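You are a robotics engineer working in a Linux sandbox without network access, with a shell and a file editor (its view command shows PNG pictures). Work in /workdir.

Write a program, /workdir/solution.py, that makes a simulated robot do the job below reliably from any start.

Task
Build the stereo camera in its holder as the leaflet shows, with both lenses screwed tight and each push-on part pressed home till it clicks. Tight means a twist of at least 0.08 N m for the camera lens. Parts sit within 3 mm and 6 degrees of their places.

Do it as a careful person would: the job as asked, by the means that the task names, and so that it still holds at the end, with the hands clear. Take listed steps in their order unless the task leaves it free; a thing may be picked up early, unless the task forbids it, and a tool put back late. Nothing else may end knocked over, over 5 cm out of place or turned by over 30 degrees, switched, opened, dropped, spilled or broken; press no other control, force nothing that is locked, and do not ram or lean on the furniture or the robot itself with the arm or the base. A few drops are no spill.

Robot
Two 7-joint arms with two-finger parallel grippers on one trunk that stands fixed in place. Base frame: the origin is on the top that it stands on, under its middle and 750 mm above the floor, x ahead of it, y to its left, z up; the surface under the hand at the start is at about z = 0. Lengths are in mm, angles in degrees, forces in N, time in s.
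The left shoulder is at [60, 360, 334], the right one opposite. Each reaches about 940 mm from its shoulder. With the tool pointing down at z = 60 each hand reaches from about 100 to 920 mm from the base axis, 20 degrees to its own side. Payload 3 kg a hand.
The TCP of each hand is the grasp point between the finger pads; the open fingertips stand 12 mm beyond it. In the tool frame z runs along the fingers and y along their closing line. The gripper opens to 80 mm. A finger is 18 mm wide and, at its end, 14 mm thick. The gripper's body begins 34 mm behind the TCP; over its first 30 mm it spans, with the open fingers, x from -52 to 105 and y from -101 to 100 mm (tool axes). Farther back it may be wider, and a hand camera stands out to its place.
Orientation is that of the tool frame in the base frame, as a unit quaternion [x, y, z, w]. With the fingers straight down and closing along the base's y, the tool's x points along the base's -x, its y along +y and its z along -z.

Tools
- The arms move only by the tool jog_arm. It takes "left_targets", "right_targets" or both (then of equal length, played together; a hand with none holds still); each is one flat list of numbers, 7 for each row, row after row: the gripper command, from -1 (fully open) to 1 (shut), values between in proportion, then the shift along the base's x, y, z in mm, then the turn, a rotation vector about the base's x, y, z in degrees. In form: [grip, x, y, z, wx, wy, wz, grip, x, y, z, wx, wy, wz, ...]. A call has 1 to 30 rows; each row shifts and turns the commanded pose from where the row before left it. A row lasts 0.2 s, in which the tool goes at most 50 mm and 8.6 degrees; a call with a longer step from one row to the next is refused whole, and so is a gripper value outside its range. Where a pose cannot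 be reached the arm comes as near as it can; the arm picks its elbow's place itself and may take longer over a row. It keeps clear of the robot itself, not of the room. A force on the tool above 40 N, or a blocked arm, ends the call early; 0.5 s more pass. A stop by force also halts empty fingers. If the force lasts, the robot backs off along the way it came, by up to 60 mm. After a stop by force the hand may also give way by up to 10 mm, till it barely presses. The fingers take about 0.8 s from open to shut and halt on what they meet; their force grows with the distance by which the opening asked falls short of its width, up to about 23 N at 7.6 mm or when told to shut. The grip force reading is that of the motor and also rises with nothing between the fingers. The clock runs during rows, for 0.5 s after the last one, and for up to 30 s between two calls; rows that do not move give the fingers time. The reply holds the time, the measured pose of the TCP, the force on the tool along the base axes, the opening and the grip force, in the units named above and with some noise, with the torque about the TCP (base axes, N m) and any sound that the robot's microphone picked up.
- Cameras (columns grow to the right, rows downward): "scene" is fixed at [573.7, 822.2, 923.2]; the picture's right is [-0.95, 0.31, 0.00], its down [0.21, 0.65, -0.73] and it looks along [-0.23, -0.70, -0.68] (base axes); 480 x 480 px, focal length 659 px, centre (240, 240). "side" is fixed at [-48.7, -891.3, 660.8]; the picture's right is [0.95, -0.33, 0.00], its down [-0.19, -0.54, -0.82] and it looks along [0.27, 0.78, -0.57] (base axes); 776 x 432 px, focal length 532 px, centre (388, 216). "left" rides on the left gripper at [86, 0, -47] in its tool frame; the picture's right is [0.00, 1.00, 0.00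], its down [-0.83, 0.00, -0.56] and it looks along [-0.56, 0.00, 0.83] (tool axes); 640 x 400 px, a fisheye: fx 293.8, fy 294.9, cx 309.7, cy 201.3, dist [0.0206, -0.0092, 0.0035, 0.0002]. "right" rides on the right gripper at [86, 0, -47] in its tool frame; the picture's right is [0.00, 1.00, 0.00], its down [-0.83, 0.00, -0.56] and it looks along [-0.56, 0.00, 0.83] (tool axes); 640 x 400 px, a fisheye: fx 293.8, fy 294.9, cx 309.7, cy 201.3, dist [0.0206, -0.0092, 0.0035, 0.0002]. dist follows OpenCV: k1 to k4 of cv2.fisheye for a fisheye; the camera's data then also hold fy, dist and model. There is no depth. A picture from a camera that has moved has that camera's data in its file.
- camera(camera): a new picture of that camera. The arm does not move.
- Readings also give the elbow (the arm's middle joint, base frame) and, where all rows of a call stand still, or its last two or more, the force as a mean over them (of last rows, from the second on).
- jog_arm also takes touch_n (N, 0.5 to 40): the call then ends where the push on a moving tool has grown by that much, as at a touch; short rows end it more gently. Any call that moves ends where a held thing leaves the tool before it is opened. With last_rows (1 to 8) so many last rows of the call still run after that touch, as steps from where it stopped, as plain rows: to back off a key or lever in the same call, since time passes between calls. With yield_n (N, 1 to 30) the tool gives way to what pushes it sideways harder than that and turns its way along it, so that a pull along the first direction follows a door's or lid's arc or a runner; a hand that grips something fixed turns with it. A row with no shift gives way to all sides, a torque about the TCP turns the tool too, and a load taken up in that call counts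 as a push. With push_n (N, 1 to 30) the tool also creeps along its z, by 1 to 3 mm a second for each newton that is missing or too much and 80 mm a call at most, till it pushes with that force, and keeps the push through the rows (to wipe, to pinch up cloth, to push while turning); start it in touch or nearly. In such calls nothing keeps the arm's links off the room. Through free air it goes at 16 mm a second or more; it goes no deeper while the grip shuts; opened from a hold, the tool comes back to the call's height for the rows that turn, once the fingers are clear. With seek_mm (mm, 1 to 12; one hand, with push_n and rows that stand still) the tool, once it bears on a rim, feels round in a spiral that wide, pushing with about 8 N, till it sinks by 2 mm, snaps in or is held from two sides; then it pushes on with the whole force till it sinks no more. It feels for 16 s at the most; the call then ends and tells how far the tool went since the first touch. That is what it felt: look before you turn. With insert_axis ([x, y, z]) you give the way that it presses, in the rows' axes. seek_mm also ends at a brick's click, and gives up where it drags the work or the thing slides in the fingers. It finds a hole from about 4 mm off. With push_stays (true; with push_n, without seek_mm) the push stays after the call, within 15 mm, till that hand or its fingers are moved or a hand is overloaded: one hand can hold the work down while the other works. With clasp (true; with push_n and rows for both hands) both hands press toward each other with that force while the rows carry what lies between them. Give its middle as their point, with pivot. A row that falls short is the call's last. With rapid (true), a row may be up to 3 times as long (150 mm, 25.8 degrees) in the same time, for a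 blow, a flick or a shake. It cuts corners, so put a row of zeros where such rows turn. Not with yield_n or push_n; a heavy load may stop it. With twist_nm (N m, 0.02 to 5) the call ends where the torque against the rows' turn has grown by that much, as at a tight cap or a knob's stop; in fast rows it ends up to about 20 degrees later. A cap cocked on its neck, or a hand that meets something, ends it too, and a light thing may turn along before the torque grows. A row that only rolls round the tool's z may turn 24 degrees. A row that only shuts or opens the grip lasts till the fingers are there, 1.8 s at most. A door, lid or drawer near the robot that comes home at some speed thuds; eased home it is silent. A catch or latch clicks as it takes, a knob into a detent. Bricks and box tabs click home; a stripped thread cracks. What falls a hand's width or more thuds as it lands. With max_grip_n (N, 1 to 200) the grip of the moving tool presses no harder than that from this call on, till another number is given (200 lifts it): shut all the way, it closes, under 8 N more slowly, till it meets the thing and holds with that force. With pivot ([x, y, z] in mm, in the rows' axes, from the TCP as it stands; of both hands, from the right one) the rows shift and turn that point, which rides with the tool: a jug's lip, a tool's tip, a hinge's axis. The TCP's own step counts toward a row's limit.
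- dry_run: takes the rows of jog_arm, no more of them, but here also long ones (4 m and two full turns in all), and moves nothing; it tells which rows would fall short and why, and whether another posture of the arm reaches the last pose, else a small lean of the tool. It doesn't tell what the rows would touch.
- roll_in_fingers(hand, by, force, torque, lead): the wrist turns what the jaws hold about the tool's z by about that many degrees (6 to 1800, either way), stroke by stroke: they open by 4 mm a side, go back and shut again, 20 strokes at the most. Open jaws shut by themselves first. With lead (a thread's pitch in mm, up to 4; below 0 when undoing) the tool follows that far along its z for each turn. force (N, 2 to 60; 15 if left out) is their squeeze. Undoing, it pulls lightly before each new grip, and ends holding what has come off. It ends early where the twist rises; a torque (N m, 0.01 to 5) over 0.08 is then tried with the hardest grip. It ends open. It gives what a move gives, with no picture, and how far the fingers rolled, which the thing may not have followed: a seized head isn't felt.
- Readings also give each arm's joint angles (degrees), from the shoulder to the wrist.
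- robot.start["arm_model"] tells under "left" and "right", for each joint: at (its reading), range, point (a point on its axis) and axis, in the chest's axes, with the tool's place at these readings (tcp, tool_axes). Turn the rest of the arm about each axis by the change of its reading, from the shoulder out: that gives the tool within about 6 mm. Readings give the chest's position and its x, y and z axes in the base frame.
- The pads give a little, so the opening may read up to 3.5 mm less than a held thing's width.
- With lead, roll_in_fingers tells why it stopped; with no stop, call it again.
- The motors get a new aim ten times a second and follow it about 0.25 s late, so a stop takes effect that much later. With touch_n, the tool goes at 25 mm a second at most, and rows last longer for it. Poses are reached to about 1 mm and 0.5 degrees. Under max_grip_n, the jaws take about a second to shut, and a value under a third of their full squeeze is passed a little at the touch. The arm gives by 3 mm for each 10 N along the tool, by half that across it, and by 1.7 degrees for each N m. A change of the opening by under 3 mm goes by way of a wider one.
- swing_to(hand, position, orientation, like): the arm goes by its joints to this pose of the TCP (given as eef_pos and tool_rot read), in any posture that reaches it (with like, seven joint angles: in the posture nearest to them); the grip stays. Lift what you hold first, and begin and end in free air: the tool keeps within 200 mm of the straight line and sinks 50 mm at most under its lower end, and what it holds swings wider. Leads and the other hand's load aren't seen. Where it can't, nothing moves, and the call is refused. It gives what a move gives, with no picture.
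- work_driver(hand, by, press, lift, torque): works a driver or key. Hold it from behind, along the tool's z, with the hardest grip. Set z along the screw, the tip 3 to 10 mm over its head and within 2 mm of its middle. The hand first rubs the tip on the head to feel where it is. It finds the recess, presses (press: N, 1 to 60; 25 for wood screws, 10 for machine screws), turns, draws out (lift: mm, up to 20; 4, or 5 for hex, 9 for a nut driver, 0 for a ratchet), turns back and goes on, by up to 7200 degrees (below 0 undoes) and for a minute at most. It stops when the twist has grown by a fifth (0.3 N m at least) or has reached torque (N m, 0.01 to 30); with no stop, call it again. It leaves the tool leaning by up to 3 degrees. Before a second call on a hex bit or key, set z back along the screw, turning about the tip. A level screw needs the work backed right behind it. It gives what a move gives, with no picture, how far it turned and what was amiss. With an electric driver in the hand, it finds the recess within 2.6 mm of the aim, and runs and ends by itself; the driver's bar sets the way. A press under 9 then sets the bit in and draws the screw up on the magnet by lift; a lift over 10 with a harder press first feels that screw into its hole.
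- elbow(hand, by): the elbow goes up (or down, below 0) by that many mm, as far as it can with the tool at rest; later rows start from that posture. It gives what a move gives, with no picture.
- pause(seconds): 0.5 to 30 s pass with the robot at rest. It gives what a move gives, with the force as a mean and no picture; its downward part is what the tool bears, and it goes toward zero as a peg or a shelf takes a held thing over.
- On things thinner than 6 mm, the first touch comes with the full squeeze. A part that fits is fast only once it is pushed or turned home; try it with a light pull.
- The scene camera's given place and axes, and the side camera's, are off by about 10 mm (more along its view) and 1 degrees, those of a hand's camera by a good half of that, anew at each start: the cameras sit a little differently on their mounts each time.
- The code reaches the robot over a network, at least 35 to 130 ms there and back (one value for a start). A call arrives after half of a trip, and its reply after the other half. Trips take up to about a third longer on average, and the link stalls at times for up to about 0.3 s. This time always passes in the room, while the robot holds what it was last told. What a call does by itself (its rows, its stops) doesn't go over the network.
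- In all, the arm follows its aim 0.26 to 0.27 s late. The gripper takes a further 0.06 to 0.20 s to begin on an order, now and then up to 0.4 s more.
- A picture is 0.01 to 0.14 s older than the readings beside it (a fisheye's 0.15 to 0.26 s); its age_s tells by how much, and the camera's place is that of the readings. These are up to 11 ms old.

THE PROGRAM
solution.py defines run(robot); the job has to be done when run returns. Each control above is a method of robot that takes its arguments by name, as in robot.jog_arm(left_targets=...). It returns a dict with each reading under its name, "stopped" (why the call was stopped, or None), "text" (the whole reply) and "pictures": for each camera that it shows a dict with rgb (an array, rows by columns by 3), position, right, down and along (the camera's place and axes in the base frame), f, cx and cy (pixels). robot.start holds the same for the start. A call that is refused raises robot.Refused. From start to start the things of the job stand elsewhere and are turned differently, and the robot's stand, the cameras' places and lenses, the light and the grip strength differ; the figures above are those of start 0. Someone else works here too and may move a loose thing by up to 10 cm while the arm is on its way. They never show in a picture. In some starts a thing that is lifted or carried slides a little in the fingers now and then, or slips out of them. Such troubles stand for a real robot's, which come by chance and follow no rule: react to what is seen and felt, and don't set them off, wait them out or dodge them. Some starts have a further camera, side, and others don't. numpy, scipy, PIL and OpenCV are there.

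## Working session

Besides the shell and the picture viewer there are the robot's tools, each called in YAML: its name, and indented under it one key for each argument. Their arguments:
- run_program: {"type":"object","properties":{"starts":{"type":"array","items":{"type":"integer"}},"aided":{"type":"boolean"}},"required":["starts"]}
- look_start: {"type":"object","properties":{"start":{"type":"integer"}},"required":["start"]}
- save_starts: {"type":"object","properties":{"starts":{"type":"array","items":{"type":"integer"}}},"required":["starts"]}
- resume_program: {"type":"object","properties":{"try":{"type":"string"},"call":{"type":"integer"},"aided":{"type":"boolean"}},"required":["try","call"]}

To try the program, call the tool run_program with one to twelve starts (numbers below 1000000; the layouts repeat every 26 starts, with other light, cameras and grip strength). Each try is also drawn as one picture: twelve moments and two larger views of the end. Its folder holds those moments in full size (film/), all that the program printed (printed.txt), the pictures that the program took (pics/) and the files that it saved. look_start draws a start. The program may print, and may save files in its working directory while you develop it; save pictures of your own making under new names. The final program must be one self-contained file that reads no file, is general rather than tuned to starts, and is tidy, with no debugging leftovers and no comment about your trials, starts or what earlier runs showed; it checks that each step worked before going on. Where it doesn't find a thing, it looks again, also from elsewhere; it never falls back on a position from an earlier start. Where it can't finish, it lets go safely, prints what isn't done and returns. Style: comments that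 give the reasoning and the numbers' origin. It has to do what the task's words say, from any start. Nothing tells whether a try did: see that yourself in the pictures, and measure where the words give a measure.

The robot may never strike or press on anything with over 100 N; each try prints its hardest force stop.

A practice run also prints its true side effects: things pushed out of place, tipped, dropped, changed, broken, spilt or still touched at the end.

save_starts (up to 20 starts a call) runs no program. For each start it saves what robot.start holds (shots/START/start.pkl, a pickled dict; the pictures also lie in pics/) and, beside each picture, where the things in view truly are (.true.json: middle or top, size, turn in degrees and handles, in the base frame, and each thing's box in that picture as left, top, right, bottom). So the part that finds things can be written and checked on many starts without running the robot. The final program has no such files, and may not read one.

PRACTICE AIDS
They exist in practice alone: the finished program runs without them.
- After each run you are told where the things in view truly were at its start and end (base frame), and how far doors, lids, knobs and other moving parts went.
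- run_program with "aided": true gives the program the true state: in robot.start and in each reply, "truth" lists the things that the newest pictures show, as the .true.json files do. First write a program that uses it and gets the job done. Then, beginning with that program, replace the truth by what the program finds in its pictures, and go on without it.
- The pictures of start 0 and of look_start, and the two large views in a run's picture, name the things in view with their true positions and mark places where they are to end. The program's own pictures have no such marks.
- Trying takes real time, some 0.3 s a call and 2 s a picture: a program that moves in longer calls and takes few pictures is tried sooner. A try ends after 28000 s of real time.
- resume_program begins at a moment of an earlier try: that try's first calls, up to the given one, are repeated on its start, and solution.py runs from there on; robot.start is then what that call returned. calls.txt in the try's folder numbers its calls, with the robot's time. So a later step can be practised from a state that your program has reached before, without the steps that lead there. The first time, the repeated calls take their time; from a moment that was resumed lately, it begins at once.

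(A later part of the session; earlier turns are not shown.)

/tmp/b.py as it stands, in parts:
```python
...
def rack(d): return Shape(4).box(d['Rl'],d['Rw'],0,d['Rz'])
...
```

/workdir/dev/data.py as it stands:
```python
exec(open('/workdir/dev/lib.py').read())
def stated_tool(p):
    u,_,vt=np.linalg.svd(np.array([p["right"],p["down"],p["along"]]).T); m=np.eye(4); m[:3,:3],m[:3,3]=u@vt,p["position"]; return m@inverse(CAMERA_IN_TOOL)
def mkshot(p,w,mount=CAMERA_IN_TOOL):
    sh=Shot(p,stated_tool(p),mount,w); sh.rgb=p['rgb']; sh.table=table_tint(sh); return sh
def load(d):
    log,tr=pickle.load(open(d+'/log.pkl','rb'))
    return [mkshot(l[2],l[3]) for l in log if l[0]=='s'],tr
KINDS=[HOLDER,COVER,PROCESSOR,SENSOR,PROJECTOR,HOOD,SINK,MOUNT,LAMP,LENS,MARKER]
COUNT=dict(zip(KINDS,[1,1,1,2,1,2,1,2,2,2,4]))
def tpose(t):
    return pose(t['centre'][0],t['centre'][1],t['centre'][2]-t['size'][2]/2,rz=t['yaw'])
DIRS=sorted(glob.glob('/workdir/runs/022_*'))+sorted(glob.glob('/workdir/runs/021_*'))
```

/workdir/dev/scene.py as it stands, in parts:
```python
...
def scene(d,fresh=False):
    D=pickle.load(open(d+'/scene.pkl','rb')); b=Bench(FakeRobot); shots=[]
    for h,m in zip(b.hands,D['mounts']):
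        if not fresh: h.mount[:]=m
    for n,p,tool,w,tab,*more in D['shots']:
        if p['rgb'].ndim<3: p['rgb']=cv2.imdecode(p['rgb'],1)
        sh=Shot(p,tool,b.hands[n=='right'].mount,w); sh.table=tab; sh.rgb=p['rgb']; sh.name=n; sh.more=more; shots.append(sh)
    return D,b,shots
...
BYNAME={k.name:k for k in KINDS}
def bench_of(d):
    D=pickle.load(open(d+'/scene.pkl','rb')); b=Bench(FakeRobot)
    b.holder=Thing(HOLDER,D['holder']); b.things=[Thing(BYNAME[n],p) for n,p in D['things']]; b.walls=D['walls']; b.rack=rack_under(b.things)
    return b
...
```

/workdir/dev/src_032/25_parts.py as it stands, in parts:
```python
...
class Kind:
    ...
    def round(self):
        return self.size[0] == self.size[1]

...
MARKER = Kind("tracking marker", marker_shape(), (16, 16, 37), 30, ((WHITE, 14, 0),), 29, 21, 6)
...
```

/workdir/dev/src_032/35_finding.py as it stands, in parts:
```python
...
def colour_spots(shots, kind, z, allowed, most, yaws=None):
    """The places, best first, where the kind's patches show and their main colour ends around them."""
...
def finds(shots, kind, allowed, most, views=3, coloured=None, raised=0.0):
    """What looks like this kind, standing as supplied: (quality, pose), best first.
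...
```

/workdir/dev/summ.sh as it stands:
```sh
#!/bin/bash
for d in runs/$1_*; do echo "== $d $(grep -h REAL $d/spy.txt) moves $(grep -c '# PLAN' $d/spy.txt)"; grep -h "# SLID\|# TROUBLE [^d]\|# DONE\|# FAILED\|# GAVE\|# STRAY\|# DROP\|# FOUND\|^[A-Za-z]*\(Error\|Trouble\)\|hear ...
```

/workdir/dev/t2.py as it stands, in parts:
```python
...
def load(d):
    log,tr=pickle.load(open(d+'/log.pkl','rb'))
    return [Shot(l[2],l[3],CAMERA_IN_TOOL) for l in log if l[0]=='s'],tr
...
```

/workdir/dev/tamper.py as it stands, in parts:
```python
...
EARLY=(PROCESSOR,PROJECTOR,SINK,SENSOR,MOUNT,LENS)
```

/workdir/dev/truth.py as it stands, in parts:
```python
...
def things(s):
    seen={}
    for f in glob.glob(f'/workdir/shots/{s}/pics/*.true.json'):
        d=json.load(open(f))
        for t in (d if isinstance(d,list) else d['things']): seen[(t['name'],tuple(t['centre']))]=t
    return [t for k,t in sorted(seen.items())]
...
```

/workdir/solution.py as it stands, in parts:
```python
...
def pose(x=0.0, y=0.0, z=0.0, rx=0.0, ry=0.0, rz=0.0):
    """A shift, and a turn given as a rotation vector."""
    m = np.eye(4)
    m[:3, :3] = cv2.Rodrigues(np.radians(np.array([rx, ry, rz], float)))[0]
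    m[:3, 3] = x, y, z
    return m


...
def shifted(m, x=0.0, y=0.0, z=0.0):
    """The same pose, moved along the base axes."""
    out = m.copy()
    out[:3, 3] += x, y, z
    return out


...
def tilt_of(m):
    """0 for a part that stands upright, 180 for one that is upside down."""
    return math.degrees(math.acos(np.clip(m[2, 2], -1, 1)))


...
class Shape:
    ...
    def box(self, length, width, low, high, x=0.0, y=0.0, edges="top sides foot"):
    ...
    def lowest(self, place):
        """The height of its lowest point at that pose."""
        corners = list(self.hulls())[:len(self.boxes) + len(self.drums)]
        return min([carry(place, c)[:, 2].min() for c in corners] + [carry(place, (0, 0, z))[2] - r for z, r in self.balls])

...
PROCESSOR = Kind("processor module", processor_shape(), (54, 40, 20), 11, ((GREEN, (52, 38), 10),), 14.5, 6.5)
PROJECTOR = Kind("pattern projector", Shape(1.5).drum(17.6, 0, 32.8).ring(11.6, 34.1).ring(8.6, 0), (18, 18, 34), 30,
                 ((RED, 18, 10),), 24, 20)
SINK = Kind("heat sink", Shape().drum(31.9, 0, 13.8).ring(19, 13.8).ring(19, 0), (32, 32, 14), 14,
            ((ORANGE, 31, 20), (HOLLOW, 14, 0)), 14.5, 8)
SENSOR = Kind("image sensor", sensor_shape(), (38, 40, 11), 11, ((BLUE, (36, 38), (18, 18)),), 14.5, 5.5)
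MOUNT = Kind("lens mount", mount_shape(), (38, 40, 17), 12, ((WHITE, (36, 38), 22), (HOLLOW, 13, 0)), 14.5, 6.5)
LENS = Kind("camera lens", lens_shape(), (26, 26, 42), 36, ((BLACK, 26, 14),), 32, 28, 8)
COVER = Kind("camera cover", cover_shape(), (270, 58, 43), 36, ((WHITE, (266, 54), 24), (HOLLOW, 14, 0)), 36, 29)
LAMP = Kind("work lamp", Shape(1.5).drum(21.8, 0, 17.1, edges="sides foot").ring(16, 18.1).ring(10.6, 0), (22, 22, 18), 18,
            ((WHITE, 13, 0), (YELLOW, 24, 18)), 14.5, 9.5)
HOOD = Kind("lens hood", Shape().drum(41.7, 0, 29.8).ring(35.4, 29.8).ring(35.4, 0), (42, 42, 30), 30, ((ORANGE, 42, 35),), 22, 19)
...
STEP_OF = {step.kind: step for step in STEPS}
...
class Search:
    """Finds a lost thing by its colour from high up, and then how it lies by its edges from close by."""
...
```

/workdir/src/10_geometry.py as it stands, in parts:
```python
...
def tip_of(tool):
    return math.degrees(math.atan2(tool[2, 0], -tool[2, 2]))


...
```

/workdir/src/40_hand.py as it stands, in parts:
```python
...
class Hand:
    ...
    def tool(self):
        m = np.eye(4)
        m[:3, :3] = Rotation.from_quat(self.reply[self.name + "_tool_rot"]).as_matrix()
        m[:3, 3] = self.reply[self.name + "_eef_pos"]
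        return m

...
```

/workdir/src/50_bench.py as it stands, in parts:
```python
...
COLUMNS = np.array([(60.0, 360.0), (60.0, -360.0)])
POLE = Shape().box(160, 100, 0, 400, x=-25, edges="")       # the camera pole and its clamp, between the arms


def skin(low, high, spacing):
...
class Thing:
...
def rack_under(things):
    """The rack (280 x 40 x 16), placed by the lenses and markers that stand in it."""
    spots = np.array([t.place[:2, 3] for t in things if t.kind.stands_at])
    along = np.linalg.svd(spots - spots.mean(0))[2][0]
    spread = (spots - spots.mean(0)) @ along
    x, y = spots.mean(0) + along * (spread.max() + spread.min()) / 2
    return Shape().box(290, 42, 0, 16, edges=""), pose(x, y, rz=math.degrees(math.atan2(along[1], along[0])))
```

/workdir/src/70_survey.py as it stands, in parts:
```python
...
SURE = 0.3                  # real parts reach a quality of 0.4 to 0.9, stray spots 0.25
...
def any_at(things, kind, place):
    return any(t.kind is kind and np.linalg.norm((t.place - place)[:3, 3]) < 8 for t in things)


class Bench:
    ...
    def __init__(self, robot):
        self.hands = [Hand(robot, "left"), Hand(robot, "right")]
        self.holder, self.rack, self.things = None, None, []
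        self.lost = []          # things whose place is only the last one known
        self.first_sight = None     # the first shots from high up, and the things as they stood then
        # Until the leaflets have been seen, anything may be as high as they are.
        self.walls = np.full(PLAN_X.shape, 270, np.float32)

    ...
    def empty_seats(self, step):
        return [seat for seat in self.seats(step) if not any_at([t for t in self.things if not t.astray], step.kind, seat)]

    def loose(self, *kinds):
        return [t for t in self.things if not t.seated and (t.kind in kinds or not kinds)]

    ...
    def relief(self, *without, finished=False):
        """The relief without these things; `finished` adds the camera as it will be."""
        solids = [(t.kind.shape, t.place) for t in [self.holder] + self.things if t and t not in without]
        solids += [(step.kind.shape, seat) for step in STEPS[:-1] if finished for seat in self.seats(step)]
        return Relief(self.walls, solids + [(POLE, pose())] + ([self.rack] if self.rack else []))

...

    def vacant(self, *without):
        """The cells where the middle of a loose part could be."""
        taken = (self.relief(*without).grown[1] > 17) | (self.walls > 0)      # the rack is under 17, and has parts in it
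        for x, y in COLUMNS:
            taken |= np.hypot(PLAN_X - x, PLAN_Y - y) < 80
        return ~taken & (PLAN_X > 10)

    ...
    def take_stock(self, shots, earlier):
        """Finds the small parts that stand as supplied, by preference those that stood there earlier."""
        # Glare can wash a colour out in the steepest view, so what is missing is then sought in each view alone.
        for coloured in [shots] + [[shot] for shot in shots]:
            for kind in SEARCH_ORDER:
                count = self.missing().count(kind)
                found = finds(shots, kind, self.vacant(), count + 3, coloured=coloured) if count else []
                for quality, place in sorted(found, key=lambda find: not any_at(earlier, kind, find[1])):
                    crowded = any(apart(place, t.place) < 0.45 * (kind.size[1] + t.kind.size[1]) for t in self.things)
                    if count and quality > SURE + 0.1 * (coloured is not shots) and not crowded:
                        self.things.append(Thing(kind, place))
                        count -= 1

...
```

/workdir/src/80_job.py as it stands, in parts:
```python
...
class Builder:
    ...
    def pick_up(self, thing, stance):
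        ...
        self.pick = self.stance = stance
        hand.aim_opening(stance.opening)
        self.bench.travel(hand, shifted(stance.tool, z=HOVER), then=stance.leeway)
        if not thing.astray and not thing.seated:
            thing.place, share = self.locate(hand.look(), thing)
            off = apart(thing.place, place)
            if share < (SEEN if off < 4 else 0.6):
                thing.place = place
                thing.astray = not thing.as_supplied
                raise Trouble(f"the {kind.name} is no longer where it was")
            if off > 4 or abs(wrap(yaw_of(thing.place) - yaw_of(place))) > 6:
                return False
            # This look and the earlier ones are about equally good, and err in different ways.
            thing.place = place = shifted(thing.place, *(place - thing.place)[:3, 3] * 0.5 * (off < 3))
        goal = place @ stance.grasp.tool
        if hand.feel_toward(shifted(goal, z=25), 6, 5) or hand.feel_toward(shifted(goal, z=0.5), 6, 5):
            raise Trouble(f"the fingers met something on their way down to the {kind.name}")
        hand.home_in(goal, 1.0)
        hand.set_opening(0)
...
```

```bash
cd /workdir; dev/summ.sh 033 "# WIND\|# UNWOUND\|# PROBE"; grep -h "# PLAN" runs/033_start209/spy.txt | cut -c1-170
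```

```text
== runs/033_start208    # REAL 789 cpu 44 moves 8
   # WIND [True, True, True, True, True, True, True, True, True, True, True, True, True, True, True] [152.5  10.3 -98.3 141.4 159.6 -32.2 -93.3]
   # UNWOUND [-16.2 -35.8  -0.5 112.8  -0.2 103.3   0.3]
   # WIND [True, True, True, True, True, True, True, True, True, True, True, True, True, True] [-107.3  -37.5   10.2  112.5    6.9  104.4   -8.6]
   # UNWOUND [-16.6 -35.9  -0.3 112.9  -0.1 103.2   0.3]
   # DROP work lamp row 1 12 from [ 326.68 -251.63] hand [ 303.4 -219.5   94.1]
   # FOUND work lamp astray
   # STRAY truth [333.0, -195.0, 9.0] tilt 180 err [ 0.14  0.12 -0.67] -1
   # FOUND work lamp astray
   # STRAY truth [400.0, -111.0, 11.0] tilt 90 err [-0.01  0.37  0.27] -2
   # SLID 5.778758030241052
   # FOUND work lamp ready
   # STRAY truth [404.0, -48.0, 9.0] tilt 0 err [0.85 0.12 0.  ] 0
   # DONE
== runs/033_start209    # REAL 890 cpu 56 moves 9
   # DROP tracking marker row 2 19 from [ 422.54 -100.33] hand [412.2  27.6 100. ]
   # FOUND tracking marker astray
   # STRAY truth [425.0, -93.0, 35.0] tilt 0 err [ 0.66 -0.03  0.4 ] 1
   # PROBE in at 0.0 0.0
   # DROP tracking marker row 3 27 from [ 421.98 -208.07] hand [ 395.9 -206.4   72.7]
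   # FOUND tracking marker astray
   # STRAY truth [451.0, -292.0, 7.0] tilt 87 err [0.8  0.29 0.4 ] -1
   # FOUND tracking marker astray
   # STRAY truth [310.0, -96.0, 7.0] tilt 87 err [ 0.   -0.44  0.48] 1
   # PROBE in at 1.2 0.0
   # PROBE in at 0.0 0.0
   # TROUBLE the tracking marker is no longer where it was
   # PROBE in at 0.0 0.0
   # DONE
== runs/033_start210    # REAL 894 cpu 58 moves 9
   # DROP work lamp row 4 12 from [ 346.03 -287.8 ] hand [ 285.3 -201.1   96.2]
   # FOUND work lamp ready
   # STRAY truth [333.0, -234.0, 9.0] tilt 0 err [ 0.4  -0.52  0.  ] 0
   # DROP work lamp row 3 12 from [ 333.43 -234.38] hand [ 289.4 -189.    95.9]
   # FOUND work lamp ready
   # STRAY truth [350.0, -162.0, 9.0] tilt 0 err [ 0.55  0.23 -0.  ] 0
   # DROP lens hood row 3 8 from [ 270.19 -340.78] hand [ 253.4 -203.1  114.9]
   # FOUND lens hood ready
   # STRAY truth [262.0, -354.0, 15.0] tilt 180 err [ 0.65 -0.08  0.  ] -180
   # DROP lens hood row 4 12 from [ 262.55 -354.18] hand [ 258.5 -252.2  104.3]
   # FOUND lens hood ready
   # STRAY truth [261.0, -346.0, 15.0] tilt 0 err [ 0.33 -0.08 -0.  ] 0
   # DONE
== runs/033_start211    # REAL 730 cpu 62 moves 6
   # SLID 1.8847723875392124
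   # DROP tracking marker row 4 10 from [ 439.77 -334.8 ] hand [ 279.2 -261.5  105.2]
   # STRAY NOT FOUND
   # STRAY WRITTEN OFF tracking marker
   # DROP tracking marker row 1 16 from [ 439.71 -370.76] hand [ 391.4 -343.4   74.6]
   # FOUND tracking marker astray
   # STRAY truth [362.0, -322.0, 7.0] tilt 86 err [-0.43 -0.64  0.36] 0
   # PROBE in at 0.0 0.0
   # PROBE in at 0.0 0.0
   # PROBE in at 0.0 0.0
   # DONE
   # PLAN camera cover [350.41 236.84] r y25 t0 s0 h36 o16 c0.2 > r y19 t0 s0 h36 o10 c0.1 [250.19 190.11]
   # PLAN tracking marker [422.83 -99.85] r y54 t-15 s0 h29 o16 c0.6 > r y44 t-15 s0 h29 o10 c0.5 [233.16 311.11]
   # PLAN tracking marker [425.89 -92.8 ] l y7 t0 s0 h17 o16 c3.2 > l y0 t0 s0 h17 o10 c2.9 [233.22  69.11]
   # PLAN tracking marker [ 422.05 -207.98] r y52 t-15 s0 h29 o16 c0.7 > r y44 t-15 s0 h29 o10 c0.5 [233.16 311.11]
   # PLAN tracking marker [ 443.   -275.48] r y18 t0 s0 h5 o16 c2.3 > r y41 t0 s0 h5 o10 c2.1 > l y-121 t-25 s0 h1 o16 c4.4 > l y-30 t-25 s0 h1 o10 c3.8 [291.37 -97.22]
   # PLAN tracking marker [291.52 -96.5 ] l y-119 t-25 s0 h1 o16 c4.3 > l y-30 t-25 s0 h1 o10 c3.8 [267.16 311.12]
   # PLAN tracking marker [ 422.31 -171.62] r y-57 t-15 s0 h29 o16 c0.6 > r y74 t-15 s0 h29 o10 c1.0 [233.16 311.11]
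   # PLAN tracking marker [214.93  43.33] l y-41 t15 s0 h29 o16 c1.3 > l y24 t15 s0 h29 o10 c0.7 [267.22  69.12]
   # PLAN tracking marker [ 422.33 -135.29] l y-6 t0 s0 h29 o16 c0.0 > l y39 t0 s0 h29 o10 c0.3 [267.22  69.12]
```

View /workdir/runs/033_start211/film.png

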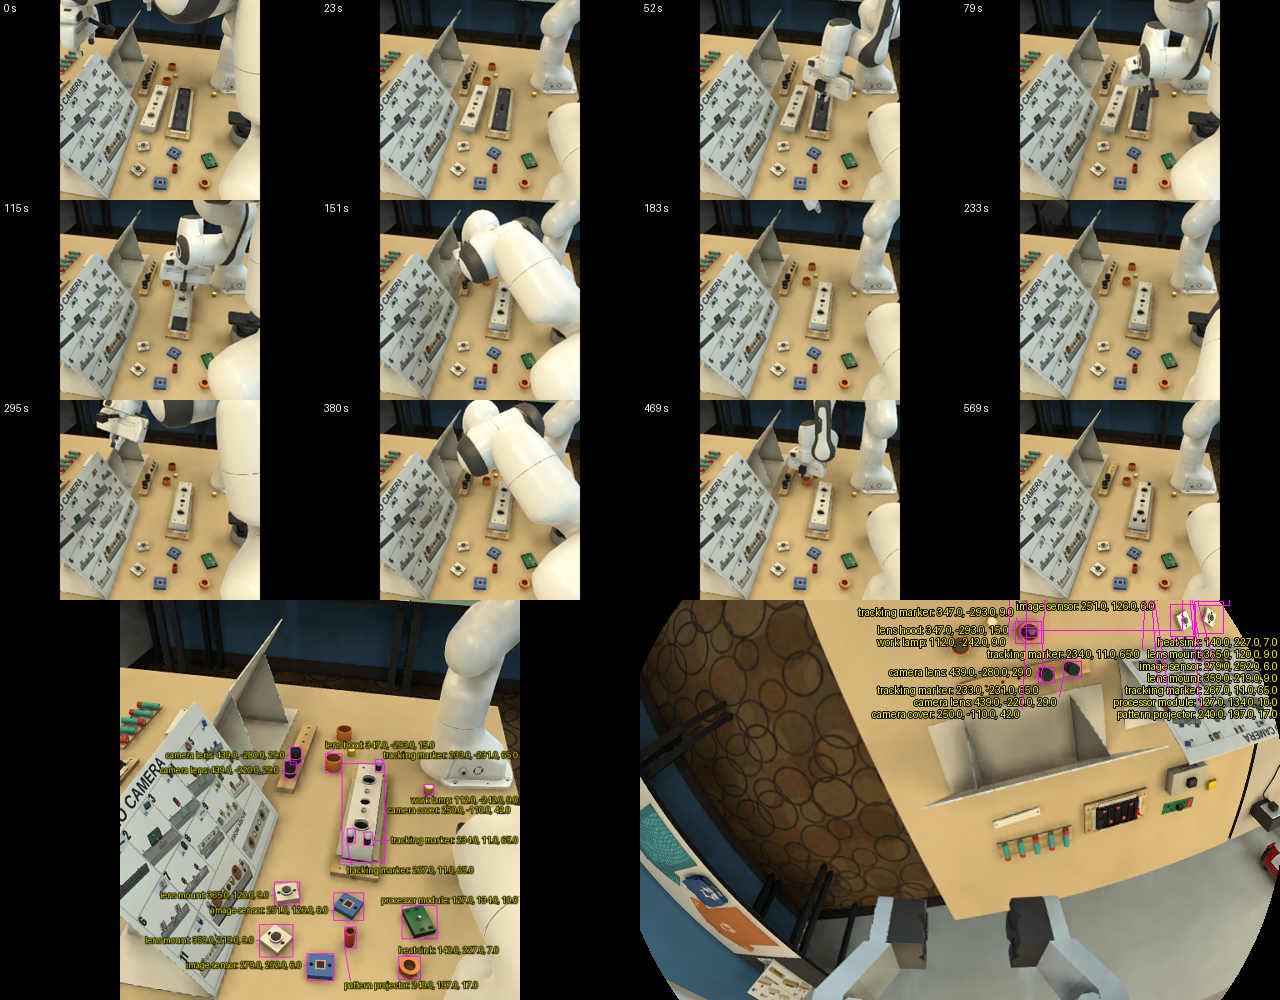

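```bash
cd /workdir; grep -n "camera \(left\|right\)\|# TROUBLE\|# PLAN" runs/033_start209/spy.txt | sed -n '40,75p' | cut -c1-60 | tr '\n' ';'; cat > /tmp/t.py <<'E'
exec(open('/workdir/dev/scene.py').read())
D,b,shots=scene('/workdir/runs/033_start209')
b2=bench_of('/workdir/runs/033_start209')
idx=[i for i,s in enumerate(shots) if abs(s.tool[2,3]-310)<5 and abs(tip_of(s.tool)-34)<2]; print(idx,[shots[i].more[0] for i in idx])
for k in range(0,len(idx),6):
    S=[shots[i] for i in idx[k:k+6]]
    b2.things=[Thing(BYNAME[n],p,s) for n,p,s,h in S[-1].more[1] if n!=MARKER.name or s] or b2.things[:-4]
    print(k,[(round(q,2),p[:2,3].round()) for q,p in finds(S,MARKER,b2.vacant(),8)])
    print('   ',[(round(float(q),2),p[:2,3].round()) for q,p in colour_spots(S,MARKER,6,b2.vacant(),8)])
E
python /tmp/t.py | sed 's/array//g;s/np.float64//g'
```

```text
220:   # PLAN tracking marker [ 422.05 -207.98] r y52 t-15 s;223:183 camera right;230:189 camera right;236:   # TROUBLE dropped tracking marker 192;242:198 camera left;244:200 camera left;246:202 camera left;250:206 camera right;252:208 camera right;254:210 camera right;262:213 camera right;265:216 camera right;271:222 camera left;285:   # PLAN tracking marker [ 443.   -275.48] r y18 t0 s0 ;292:235 camera right;296:238 camera right;314:253 camera left;317:256 camera left;323:262 camera right;332:   # PLAN tracking marker [291.52 -96.5 ] l y-119 t-25 s;340:273 camera left;345:277 camera left;368:294 camera left;375:   # PLAN tracking marker [ 422.31 -171.62] r y-57 t-15 ;378:302 camera right;385:308 camera right;392:313 camera right;413:328 camera right;419:   # PLAN tracking marker [214.93  43.33] l y-41 t15 s0 ;423:336 camera left;425:   # TROUBLE the tracking marker is no longer where it w;432:343 camera left;434:345 camera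 left;436:347 camera left;440:351 camera right;442:353 camera right;[0, 1, 2, 3, 4, 5, 20, 21, 22, 23, 24, 25, 37, 38, 39, 40, 41, 42, 59, 60, 61, 62, 63, 64] [6, 8, 10, 13, 15, 17, 96, 98, 100, 104, 106, 108, 198, 200, 202, 206, 208, 210, 343, 345, 347, 351, 353, 355]
0 [(0.74, ([ 422., -208.])), (0.73, ([ 423., -136.])), (0.72, ([ 423., -172.])), (0.7, ([ 423., -100.])), (0.54, ([385., 409.])), (0.49, ([374., 417.])), (0.37, ([341., 471.])), (0.19, ([ 497., -254.]))]
    [(0.76, ([ 422., -172.])), (0.74, ([384., 404.])), (0.74, ([ 422., -208.])), (0.73, ([ 422., -134.])), (0.71, ([384., 426.])), (0.7, ([422., -98.])), (0.67, ([ 494., -254.])), (0.67, ([342., 470.]))]
6 [(0.73, ([ 422., -135.])), (0.72, ([ 422., -208.])), (0.68, ([ 423., -172.])), (0.46, ([386., 425.])), (0.46, ([385., 409.])), (0.44, ([357., 416.])), (0.41, ([342., 477.])), (0.17, ([ 497., -254.]))]
    [(0.75, ([ 422., -208.])), (0.74, ([384., 404.])), (0.74, ([386., 424.])), (0.72, ([ 492., -254.])), (0.71, ([ 420., -136.])), (0.68, ([ 422., -172.])), (0.65, ([342., 470.])), (0.59, ([358., 416.]))]
12 [(0.71, ([ 422., -172.])), (0.71, ([ 422., -136.])), (0.48, ([386., 425.])), (0.48, ([356., 417.])), (0.45, ([385., 408.])), (0.38, ([ 449., -290.])), (0.35, ([341., 470.])), (0.17, ([ 498., -253.]))]
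    [(0.75, ([386., 424.])), (0.74, ([384., 402.])), (0.7, ([344., 468.])), (0.7, ([ 492., -254.])), (0.69, ([ 422., -170.])), (0.65, ([ 422., -134.])), (0.62, ([358., 416.])), (0.6, ([ 452., -300.]))]
18 [(0.74, ([ 422., -135.])), (0.55, ([372., 424.])), (0.49, ([356., 417.])), (0.41, ([385., 409.])), (0.37, ([342., 470.])), (0.31, ([340., 490.])), (0.25, ([  87., -443.])), (0.14, ([ 497., -254.]))]
    [(0.75, ([384., 426.])), (0.74, ([384., 404.])), (0.72, ([ 420., -134.])), (0.7, ([ 494., -254.])), (0.65, ([344., 470.])), (0.57, ([358., 416.])), (0.53, ([  80., -446.])), (0.53, ([340., 490.]))]
```

```bash
cd /workdir; python - <<'E'
def sub(f,a,b):
    s=open(f).read(); assert s.count(a)==1,(f,a,s.count(a)); open(f,'w').write(s.replace(a,b))
sub('src/70_survey.py','''    def vacant(self, *without):
        """The cells where the middle of a loose part could be."""
        taken = (self.relief(*without).grown[1] > 17) | (self.walls > 0)      # the rack is under 17, and has parts in it
''','''    def vacant(self):
        """The cells where the middle of a loose part could be: on the bare table or in the rack."""
        taken = ~np.isin(self.relief().grown[1], (0, RACK_HEIGHT))
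''')
sub('src/50_bench.py','''    """The rack (280 x 40 x 16), placed''','''    """The rack (280 x 40), placed''')
sub('src/50_bench.py','box(290, 42, 0, 16, edges','box(290, 42, 0, RACK_HEIGHT, edges')
sub('src/50_bench.py','''# the camera pole and its clamp, between the arms
''','''# the camera pole and its clamp, between the arms
RACK_HEIGHT = 16
''')
sub('src/70_survey.py','count + 3, coloured','count + 6, coloured')
sub('src/70_survey.py','''                    if count and quality > SURE + 0.1 * (coloured is not shots) and not crowded:
''','''                    doubted = any_at(self.phantoms, kind, place)
                    if count and quality > SURE + 0.1 * (coloured is not shots) and not crowded and not doubted:
''')
sub('src/70_survey.py','''        self.first_sight = None ''','''        self.phantoms = []      # things seen from high up that a close look didn't bear out
        self.first_sight = None ''')
sub('src/80_job.py','''                thing.astray = not thing.as_supplied
''','''                thing.astray = not thing.as_supplied
                self.bench.phantoms.append(Thing(kind, place))
''')
E
cat > /tmp/t.py <<'E'
exec(open('/workdir/dev/scene.py').read())
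# projector ends: any examine data so far?
for d in sorted(glob.glob('/workdir/runs/033*')):
    D=pickle.load(open(d+'/scene.pkl','rb')); print(d,os.path.getsize(d+'/scene.pkl')//1e6,[(k,np.round(s)) for k,s,*_ in D['near']][:9])
E
python /tmp/t.py | sed 's/array//g'
cat > dev/mode.py <<'E'
SKIP=lambda n: {212:EARLY+(LAMP,MARKER),213:(SENSOR,MOUNT,LENS,COVER,LAMP,HOOD,MARKER),214:(SENSOR,MOUNT,LENS,COVER,LAMP,HOOD,MARKER),215:(PROCESSOR,PROJECTOR,SINK,COVER,LAMP,HOOD,MARKER),216:EARLY+(LAMP,HOOD,MARKER),217:(PROCESSOR,PROJECTOR,SINK,COVER,LAMP,HOOD,MARKER)}[n]
DROPS=lambda n: {212:(),213:(PROJECTOR,SINK),214:(PROJECTOR,SINK),215:(LENS,),216:(COVER,),217:(LENS,)}[n]
WIND=lambda n: False
CHANCE=1.0
import os
if os.getcwd().endswith('212'):
    _enter=Search.enter; _nm=Builder.next_move; _flip={}
    def enter3(self,thing,place):
        if thing.kind is HOOD:
            if place[:3,2]@thing.place[:3,2]<0: place=place@pose(z=30,rx=180)
            if 60<tilt_of(place)<120:
                thing.place,thing.astray=shifted(place,z=-HOOD.shape.lowest(place)),True; self.bench.lost.remove(thing); self.bench.things.append(thing); return
        _enter(self,thing,place)
    def nm3(self):
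        if not _flip and not self.bench.empty_seats(STEP_OF[COVER]):
            t=max(self.bench.loose(HOOD),key=lambda t:t.place[0,3]); _flip[0]=t; t.place,t.astray=t.place@pose(z=30,rx=180),True
        return _nm(self)
    Search.enter=enter3; Builder.next_move=nm3
E
cat dev/tamper.py dev/mode.py dev/run_job.py | dev/mk.sh; python -m py_compile solution.py
```

```text
/workdir/runs/033_start208 5.0 [('work lamp', ([ 328., -200.,    9.], dtype=float32)), ('work lamp', ([ 406., -102.,   13.])), ('work lamp', ([406., -46.,  12.]))]
/workdir/runs/033_start209 6.0 [('tracking marker', ([ -52., -604.,    8.], dtype=float32)), ('tracking marker', ([ 432., -108.,   24.], dtype=float32)), ('tracking marker', ([ 456., -300.,    8.], dtype=float32)), ('tracking marker', ([320., -98.,   8.]))]
/workdir/runs/033_start210 7.0 [('work lamp', ([ 340., -232.,    9.], dtype=float32)), ('work lamp', ([ 344., -164.,    9.], dtype=float32)), ('lens hood', ([ 276., -356.,   15.], dtype=float32)), ('lens hood', ([ 276., -348.,   15.], dtype=float32))]
/workdir/runs/033_start211 7.0 [('tracking marker', ([ 508., -204.,   11.], dtype=float32)), ('tracking marker', ([ -52., -628.,    8.], dtype=float32)), ('tracking marker', ([ -52., -436.,    8.], dtype=float32)), ('tracking marker', ([ 488., -144.,    8.], dtype=float32)), ('tracking marker', ([ 280., -260.,   20.], dtype=float32)), ('tracking marker', ([ 360., -332.,    8.], dtype=float32))]
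```

run_program:
  starts: [212,213,214,215,216,217]
  aided: true

```text
start 212: the program ran to its end; ended at 386 s after 231 calls; force stops 0; side effects: none; picture: runs/034_start212/film.png
truly, at the start (base frame, mm): heat sink middle [54.0, 102.0, 7.0], turned -93.0 degrees; image sensor middle [258.0, 58.0, 6.0], turned -95.0 degrees; lens mount middle [373.0, 105.0, 9.0], turned -96.0 degrees; image sensor middle [123.0, 172.0, 6.0], turned -120.0 degrees; lens mount middle [347.0, 192.0, 9.0], turned -105.0 degrees; tracking marker middle [324.0, -464.0, 25.0], turned -95.0 degrees; tracking marker middle [321.0, -500.0, 25.0], turned -95.0 degrees; tracking marker middle [318.0, -535.0, 25.0], turned -95.0 degrees; tracking marker middle [314.0, -571.0, 25.0], turned -95.0 degrees; processor module middle [137.0, 82.0, 10.0], turned -111.0 degrees; pattern projector middle [33.0, 211.0, 17.0], turned -66.0 degrees; camera lens middle [334.0, -349.0, 29.0], turned -95.0 degrees; camera lens middle [329.0, -409.0, 29.0], turned -95.0 degrees; camera cover middle [340.0, -129.0, 22.0], turned -75.0 degrees; lens hood middle [237.0, -391.0, 15.0], turned -86.0 degrees; work lamp middle [156.0, -432.0, 9.0], turned -108.0 degrees
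truly, at the end (base frame, mm): heat sink middle [54.0, 102.0, 7.0], turned -93.0 degrees; image sensor middle [258.0, 58.0, 6.0], turned -95.0 degrees; lens mount middle [373.0, 105.0, 9.0], turned -96.0 degrees; image sensor middle [123.0, 172.0, 6.0], turned -120.0 degrees; lens mount middle [347.0, 192.0, 9.0], turned -105.0 degrees; tracking marker middle [324.0, -464.0, 25.0], turned -95.0 degrees; tracking marker middle [321.0, -500.0, 25.0], turned -95.0 degrees; tracking marker middle [318.0, -535.0, 25.0], turned -95.0 degrees; tracking marker middle [314.0, -571.0, 25.0], turned -95.0 degrees; processor module middle [137.0, 82.0, 10.0], turned -111.0 degrees; pattern projector middle [33.0, 211.0, 17.0], turned -66.0 degrees; camera lens middle [334.0, -349.0, 29.0], turned -95.0 degrees; camera lens middle [329.0, -409.0, 29.0], turned -95.0 degrees; camera cover middle [200.0, -159.0, 42.0], turned -90.0 degrees; lens hood middle [200.0, -84.0, 71.0], turned -42.0 degrees; work lamp middle [156.0, -432.0, 9.0], turned -108.0 degrees

start 213: the program ran to its end; ended at 531 s after 279 calls; force stops 0; side effects: none; picture: runs/034_start213/film.png
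truly, at the start (base frame, mm): heat sink middle [149.0, 206.0, 7.0], turned -113.0 degrees; image sensor middle [309.0, 119.0, 6.0], turned -101.0 degrees; lens mount middle [402.0, 142.0, 9.0], turned -113.0 degrees; image sensor middle [258.0, 228.0, 6.0], turned -111.0 degrees; lens mount middle [353.0, 217.0, 9.0], turned -97.0 degrees; tracking marker middle [381.0, -450.0, 25.0], turned -85.0 degrees; tracking marker middle [385.0, -485.0, 25.0], turned -85.0 degrees; tracking marker middle [388.0, -521.0, 25.0], turned -85.0 degrees; tracking marker middle [391.0, -557.0, 25.0], turned -85.0 degrees; processor module middle [170.0, 84.0, 10.0], turned -125.0 degrees; pattern projector middle [194.0, 298.0, 17.0], turned -98.0 degrees; camera lens middle [371.0, -335.0, 29.0], turned -85.0 degrees; camera lens middle [377.0, -395.0, 29.0], turned -85.0 degrees; camera cover middle [415.0, -51.0, 22.0], turned -79.0 degrees; lens hood middle [292.0, -336.0, 15.0], turned -110.0 degrees; work lamp middle [134.0, -260.0, 9.0], turned -113.0 degrees
truly, at the end (base frame, mm): heat sink middle [251.0, -110.0, 39.0], turned -51.0 degrees; image sensor middle [309.0, 119.0, 6.0], turned -101.0 degrees; lens mount middle [402.0, 142.0, 9.0], turned -113.0 degrees; image sensor middle [258.0, 228.0, 6.0], turned -111.0 degrees; lens mount middle [353.0, 217.0, 9.0], turned -97.0 degrees; tracking marker middle [381.0, -450.0, 25.0], turned -85.0 degrees; tracking marker middle [385.0, -485.0, 25.0], turned -85.0 degrees; tracking marker middle [388.0, -521.0, 25.0], turned -85.0 degrees; tracking marker middle [391.0, -557.0, 25.0], turned -85.0 degrees; processor module middle [250.0, -109.0, 30.0], turned -90.0 degrees; pattern projector middle [250.0, -110.0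, 49.0], turned -136.0 degrees; camera lens middle [371.0, -335.0, 29.0], turned -85.0 degrees; camera lens middle [377.0, -395.0, 29.0], turned -85.0 degrees; camera cover middle [415.0, -51.0, 22.0], turned -79.0 degrees; lens hood middle [292.0, -336.0, 15.0], turned -110.0 degrees; work lamp middle [134.0, -260.0, 9.0], turned -113.0 degrees
Trouble: dropped pattern projector 80.
Trouble: dropped heat sink 221.

start 214: the program ran to its end; ended at 418 s after 208 calls; force stops 0; side effects: none; picture: runs/034_start214/film.png
truly, at the start (base frame, mm): heat sink middle [232.0, 332.0, 7.0], turned -70.0 degrees; image sensor middle [294.0, 216.0, 6.0], turned -96.0 degrees; lens mount middle [358.0, 232.0, 9.0], turned -80.0 degrees; image sensor middle [296.0, 281.0, 6.0], turned -81.0 degrees; lens mount middle [352.0, 361.0, 9.0], turned -93.0 degrees; tracking marker middle [365.0, -309.0, 25.0], turned -91.0 degrees; tracking marker middle [364.0, -345.0, 25.0], turned -91.0 degrees; tracking marker middle [364.0, -381.0, 25.0], turned -91.0 degrees; tracking marker middle [363.0, -417.0, 25.0], turned -91.0 degrees; processor module middle [225.0, 213.0, 10.0], turned -110.0 degrees; pattern projector middle [238.0, 383.0, 17.0], turned -62.0 degrees; camera lens middle [367.0, -194.0, 29.0], turned -91.0 degrees; camera lens middle [366.0, -254.0, 29.0], turned -91.0 degrees; camera cover middle [353.0, 16.0, 22.0], turned -95.0 degrees; lens hood middle [265.0, -239.0, 15.0], turned -101.0 degrees; work lamp middle [165.0, -233.0, 9.0], turned -57.0 degrees
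truly, at the end (base frame, mm): heat sink middle [250.0, -11.0, 39.0], turned 170.0 degrees; image sensor middle [294.0, 216.0, 6.0], turned -96.0 degrees; lens mount middle [358.0, 232.0, 9.0], turned -80.0 degrees; image sensor middle [296.0, 281.0, 6.0], turned -81.0 degrees; lens mount middle [352.0, 361.0, 9.0], turned -93.0 degrees; tracking marker middle [365.0, -309.0, 25.0], turned -91.0 degrees; tracking marker middle [364.0, -345.0, 25.0], turned -91.0 degrees; tracking marker middle [364.0, -381.0, 25.0], turned -91.0 degrees; tracking marker middle [363.0, -417.0, 25.0], turned -91.0 degrees; processor module middle [250.0, -10.0, 30.0], turned -90.0 degrees; pattern projector middle [250.0, -10.0, 49.0], turned -120.0 degrees; camera lens middle [367.0, -194.0, 29.0], turned -91.0 degrees; camera lens middle [366.0, -254.0, 29.0], turned -91.0 degrees; camera cover middle [353.0, 16.0, 22.0], turned -95.0 degrees; lens hood middle [265.0, -239.0, 15.0], turned -101.0 degrees; work lamp middle [165.0, -233.0, 9.0], turned -57.0 degrees
Trouble: dropped pattern projector 80.
Trouble: dropped heat sink 149.

start 215: the program ran to its end; ended at 969 s after 420 calls; force stops 0; side effects: none; picture: runs/034_start215/film.png
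truly, at the start (base frame, mm): heat sink middle [89.0, 213.0, 7.0], turned -82.0 degrees; image sensor middle [300.0, 213.0, 6.0], turned -106.0 degrees; lens mount middle [368.0, 235.0, 9.0], turned -62.0 degrees; image sensor middle [275.0, 352.0, 6.0], turned -91.0 degrees; lens mount middle [419.0, 338.0, 9.0], turned -62.0 degrees; tracking marker middle [370.0, -305.0, 25.0], turned -90.0 degrees; tracking marker middle [370.0, -341.0, 25.0], turned -90.0 degrees; tracking marker middle [370.0, -377.0, 25.0], turned -90.0 degrees; tracking marker middle [370.0, -413.0, 25.0], turned -90.0 degrees; processor module middle [85.0, 125.0, 10.0], turned -58.0 degrees; pattern projector middle [257.0, 404.0, 17.0], turned -95.0 degrees; camera lens middle [371.0, -190.0, 29.0], turned -90.0 degrees; camera lens middle [371.0, -250.0, 29.0], turned -90.0 degrees; camera cover middle [369.0, 34.0, 22.0], turned -91.0 degrees; lens hood middle [276.0, -257.0, 15.0], turned -107.0 degrees; work lamp middle [89.0, -147.0, 9.0], turned -72.0 degrees
truly, at the end (base frame, mm): heat sink middle [89.0, 213.0, 7.0], turned -82.0 degrees; image sensor middle [250.0, 64.0, 26.0], turned -90.0 degrees; lens mount middle [249.0, -85.0, 40.0], turned -89.0 degrees; image sensor middle [250.0, -85.0, 26.0], turned -90.0 degrees; lens mount middle [249.0, 65.0, 40.0], turned -91.0 degrees; tracking marker middle [370.0, -305.0, 25.0], turned -90.0 degrees; tracking marker middle [370.0, -341.0, 25.0], turned -90.0 degrees; tracking marker middle [370.0, -377.0, 25.0], turned -90.0 degrees; tracking marker middle [370.0, -413.0, 25.0], turned -90.0 degrees; processor module middle [85.0, 125.0, 10.0], turned -58.0 degrees; pattern projector middle [257.0, 404.0, 17.0], turned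 -95.0 degrees; camera lens middle [249.0, 65.0, 61.0], turned -30.0 degrees; camera lens middle [249.0, -85.0, 61.0], turned -109.0 degrees; camera cover middle [369.0, 34.0, 22.0], turned -91.0 degrees; lens hood middle [276.0, -257.0, 15.0], turned -107.0 degrees; work lamp middle [89.0, -147.0, 9.0], turned -72.0 degrees
Trouble: dropped camera lens 156.
Trouble: dropped camera lens 206.

start 216: the program ran to its end; ended at 229 s after 122 calls; force stops 0; side effects: none; picture: runs/034_start216/film.png
truly, at the start (base frame, mm): heat sink middle [158.0, 256.0, 7.0], turned -114.0 degrees; image sensor middle [323.0, 146.0, 6.0], turned -100.0 degrees; lens mount middle [439.0, 165.0, 9.0], turned -94.0 degrees; image sensor middle [333.0, 212.0, 6.0], turned -55.0 degrees; lens mount middle [369.0, 284.0, 9.0], turned -56.0 degrees; tracking marker middle [385.0, -395.0, 25.0], turned -84.0 degrees; tracking marker middle [389.0, -431.0, 25.0], turned -84.0 degrees; tracking marker middle [393.0, -467.0, 25.0], turned -84.0 degrees; tracking marker middle [397.0, -503.0, 25.0], turned -84.0 degrees; processor module middle [85.0, 134.0, 10.0], turned -82.0 degrees; pattern projector middle [77.0, 218.0, 17.0], turned -67.0 degrees; camera lens middle [372.0, -281.0, 29.0], turned -84.0 degrees; camera lens middle [379.0, -341.0, 29.0], turned -84.0 degrees; camera cover middle [418.0, -41.0, 22.0], turned -82.0 degrees; lens hood middle [268.0, -305.0, 15.0], turned -89.0 degrees; work lamp middle [339.0, -161.0, 9.0], turned -103.0 degrees
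truly, at the end (base frame, mm): heat sink middle [158.0, 256.0, 7.0], turned -114.0 degrees; image sensor middle [323.0, 146.0, 6.0], turned -100.0 degrees; lens mount middle [439.0, 165.0, 9.0], turned -94.0 degrees; image sensor middle [333.0, 212.0, 6.0], turned -55.0 degrees; lens mount middle [369.0, 284.0, 9.0], turned -56.0 degrees; tracking marker middle [385.0, -395.0, 25.0], turned -84.0 degrees; tracking marker middle [389.0, -431.0, 25.0], turned -84.0 degrees; tracking marker middle [393.0, -467.0, 25.0], turned -84.0 degrees; tracking marker middle [397.0, -503.0, 25.0], turned -84.0 degrees; processor module middle [85.0, 134.0, 10.0], turned -82.0 degrees; pattern projector middle [77.0, 218.0, 17.0], turned -67.0 degrees; camera lens middle [372.0, -281.0, 29.0], turned -84.0 degrees; camera lens middle [379.0, -341.0, 29.0], turned -84.0 degrees; camera cover middle [250.0, -60.0, 42.0], turned -90.0 degrees; lens hood middle [268.0, -305.0, 15.0], turned -89.0 degrees; work lamp middle [339.0, -161.0, 9.0], turned -103.0 degrees
Trouble: dropped camera cover 60.

start 217: the program ran to its end; ended at 768 s after 361 calls; force stops 0; side effects: none; picture: runs/034_start217/film.png
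truly, at the start (base frame, mm): heat sink middle [177.0, 240.0, 7.0], turned -113.0 degrees; image sensor middle [250.0, 115.0, 6.0], turned -87.0 degrees; lens mount middle [374.0, 118.0, 9.0], turned -104.0 degrees; image sensor middle [259.0, 261.0, 6.0], turned -70.0 degrees; lens mount middle [352.0, 185.0, 9.0], turned -91.0 degrees; tracking marker middle [441.0, -387.0, 25.0], turned -86.0 degrees; tracking marker middle [443.0, -423.0, 25.0], turned -86.0 degrees; tracking marker middle [446.0, -459.0, 25.0], turned -86.0 degrees; tracking marker middle [449.0, -495.0, 25.0], turned -86.0 degrees; processor module middle [119.0, 146.0, 10.0], turned -68.0 degrees; pattern projector middle [268.0, 172.0, 17.0], turned -78.0 degrees; camera lens middle [432.0, -273.0, 29.0], turned -86.0 degrees; camera lens middle [436.0, -333.0, 29.0], turned -86.0 degrees; camera cover middle [388.0, -62.0, 22.0], turned -86.0 degrees; lens hood middle [347.0, -252.0, 15.0], turned -98.0 degrees; work lamp middle [177.0, -291.0, 9.0], turned -80.0 degrees
truly, at the end (base frame, mm): heat sink middle [177.0, 240.0, 7.0], turned -113.0 degrees; image sensor middle [250.0, -35.0, 26.0], turned -90.0 degrees; lens mount middle [250.0, -36.0, 40.0], turned -90.0 degrees; image sensor middle [250.0, -186.0, 26.0], turned -90.0 degrees; lens mount middle [250.0, -185.0, 40.0], turned -90.0 degrees; tracking marker middle [440.0, -387.0, 25.0], turned -86.0 degrees; tracking marker middle [443.0, -423.0, 25.0], turned -86.0 degrees; tracking marker middle [446.0, -459.0, 25.0], turned -86.0 degrees; tracking marker middle [449.0, -495.0, 25.0], turned -86.0 degrees; processor module middle [119.0, 146.0, 10.0], turned -68.0 degrees; pattern projector middle [268.0, 172.0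, 17.0], turned -78.0 degrees; camera lens middle [325.0, -228.0, 15.0], turned -163.0 degrees; camera lens middle [436.0, -333.0, 29.0], turned -86.0 degrees; camera cover middle [388.0, -62.0, 22.0], turned -86.0 degrees; lens hood middle [320.0, -216.0, 20.0], turned -161.0 degrees; work lamp middle [177.0, -291.0, 9.0], turned -80.0 degrees
Trouble: dropped camera lens 161.
Trouble: the camera lens isn't to be found.
Trouble: the camera lens isn't to be found.
Trouble: the camera lens isn't to be found.
Not done: processor module (0 of 1 fitted).
Not done: pattern projector (0 of 1 fitted).
Not done: heat sink (0 of 1 fitted).
Not done: camera lens (0 of 2 fitted).
Not done: camera cover (0 of 1 fitted).
Not done: work lamp (0 of 2 fitted).
Not done: lens hood (0 of 2 fitted).
Not done: tracking marker (0 of 4 fitted).
```

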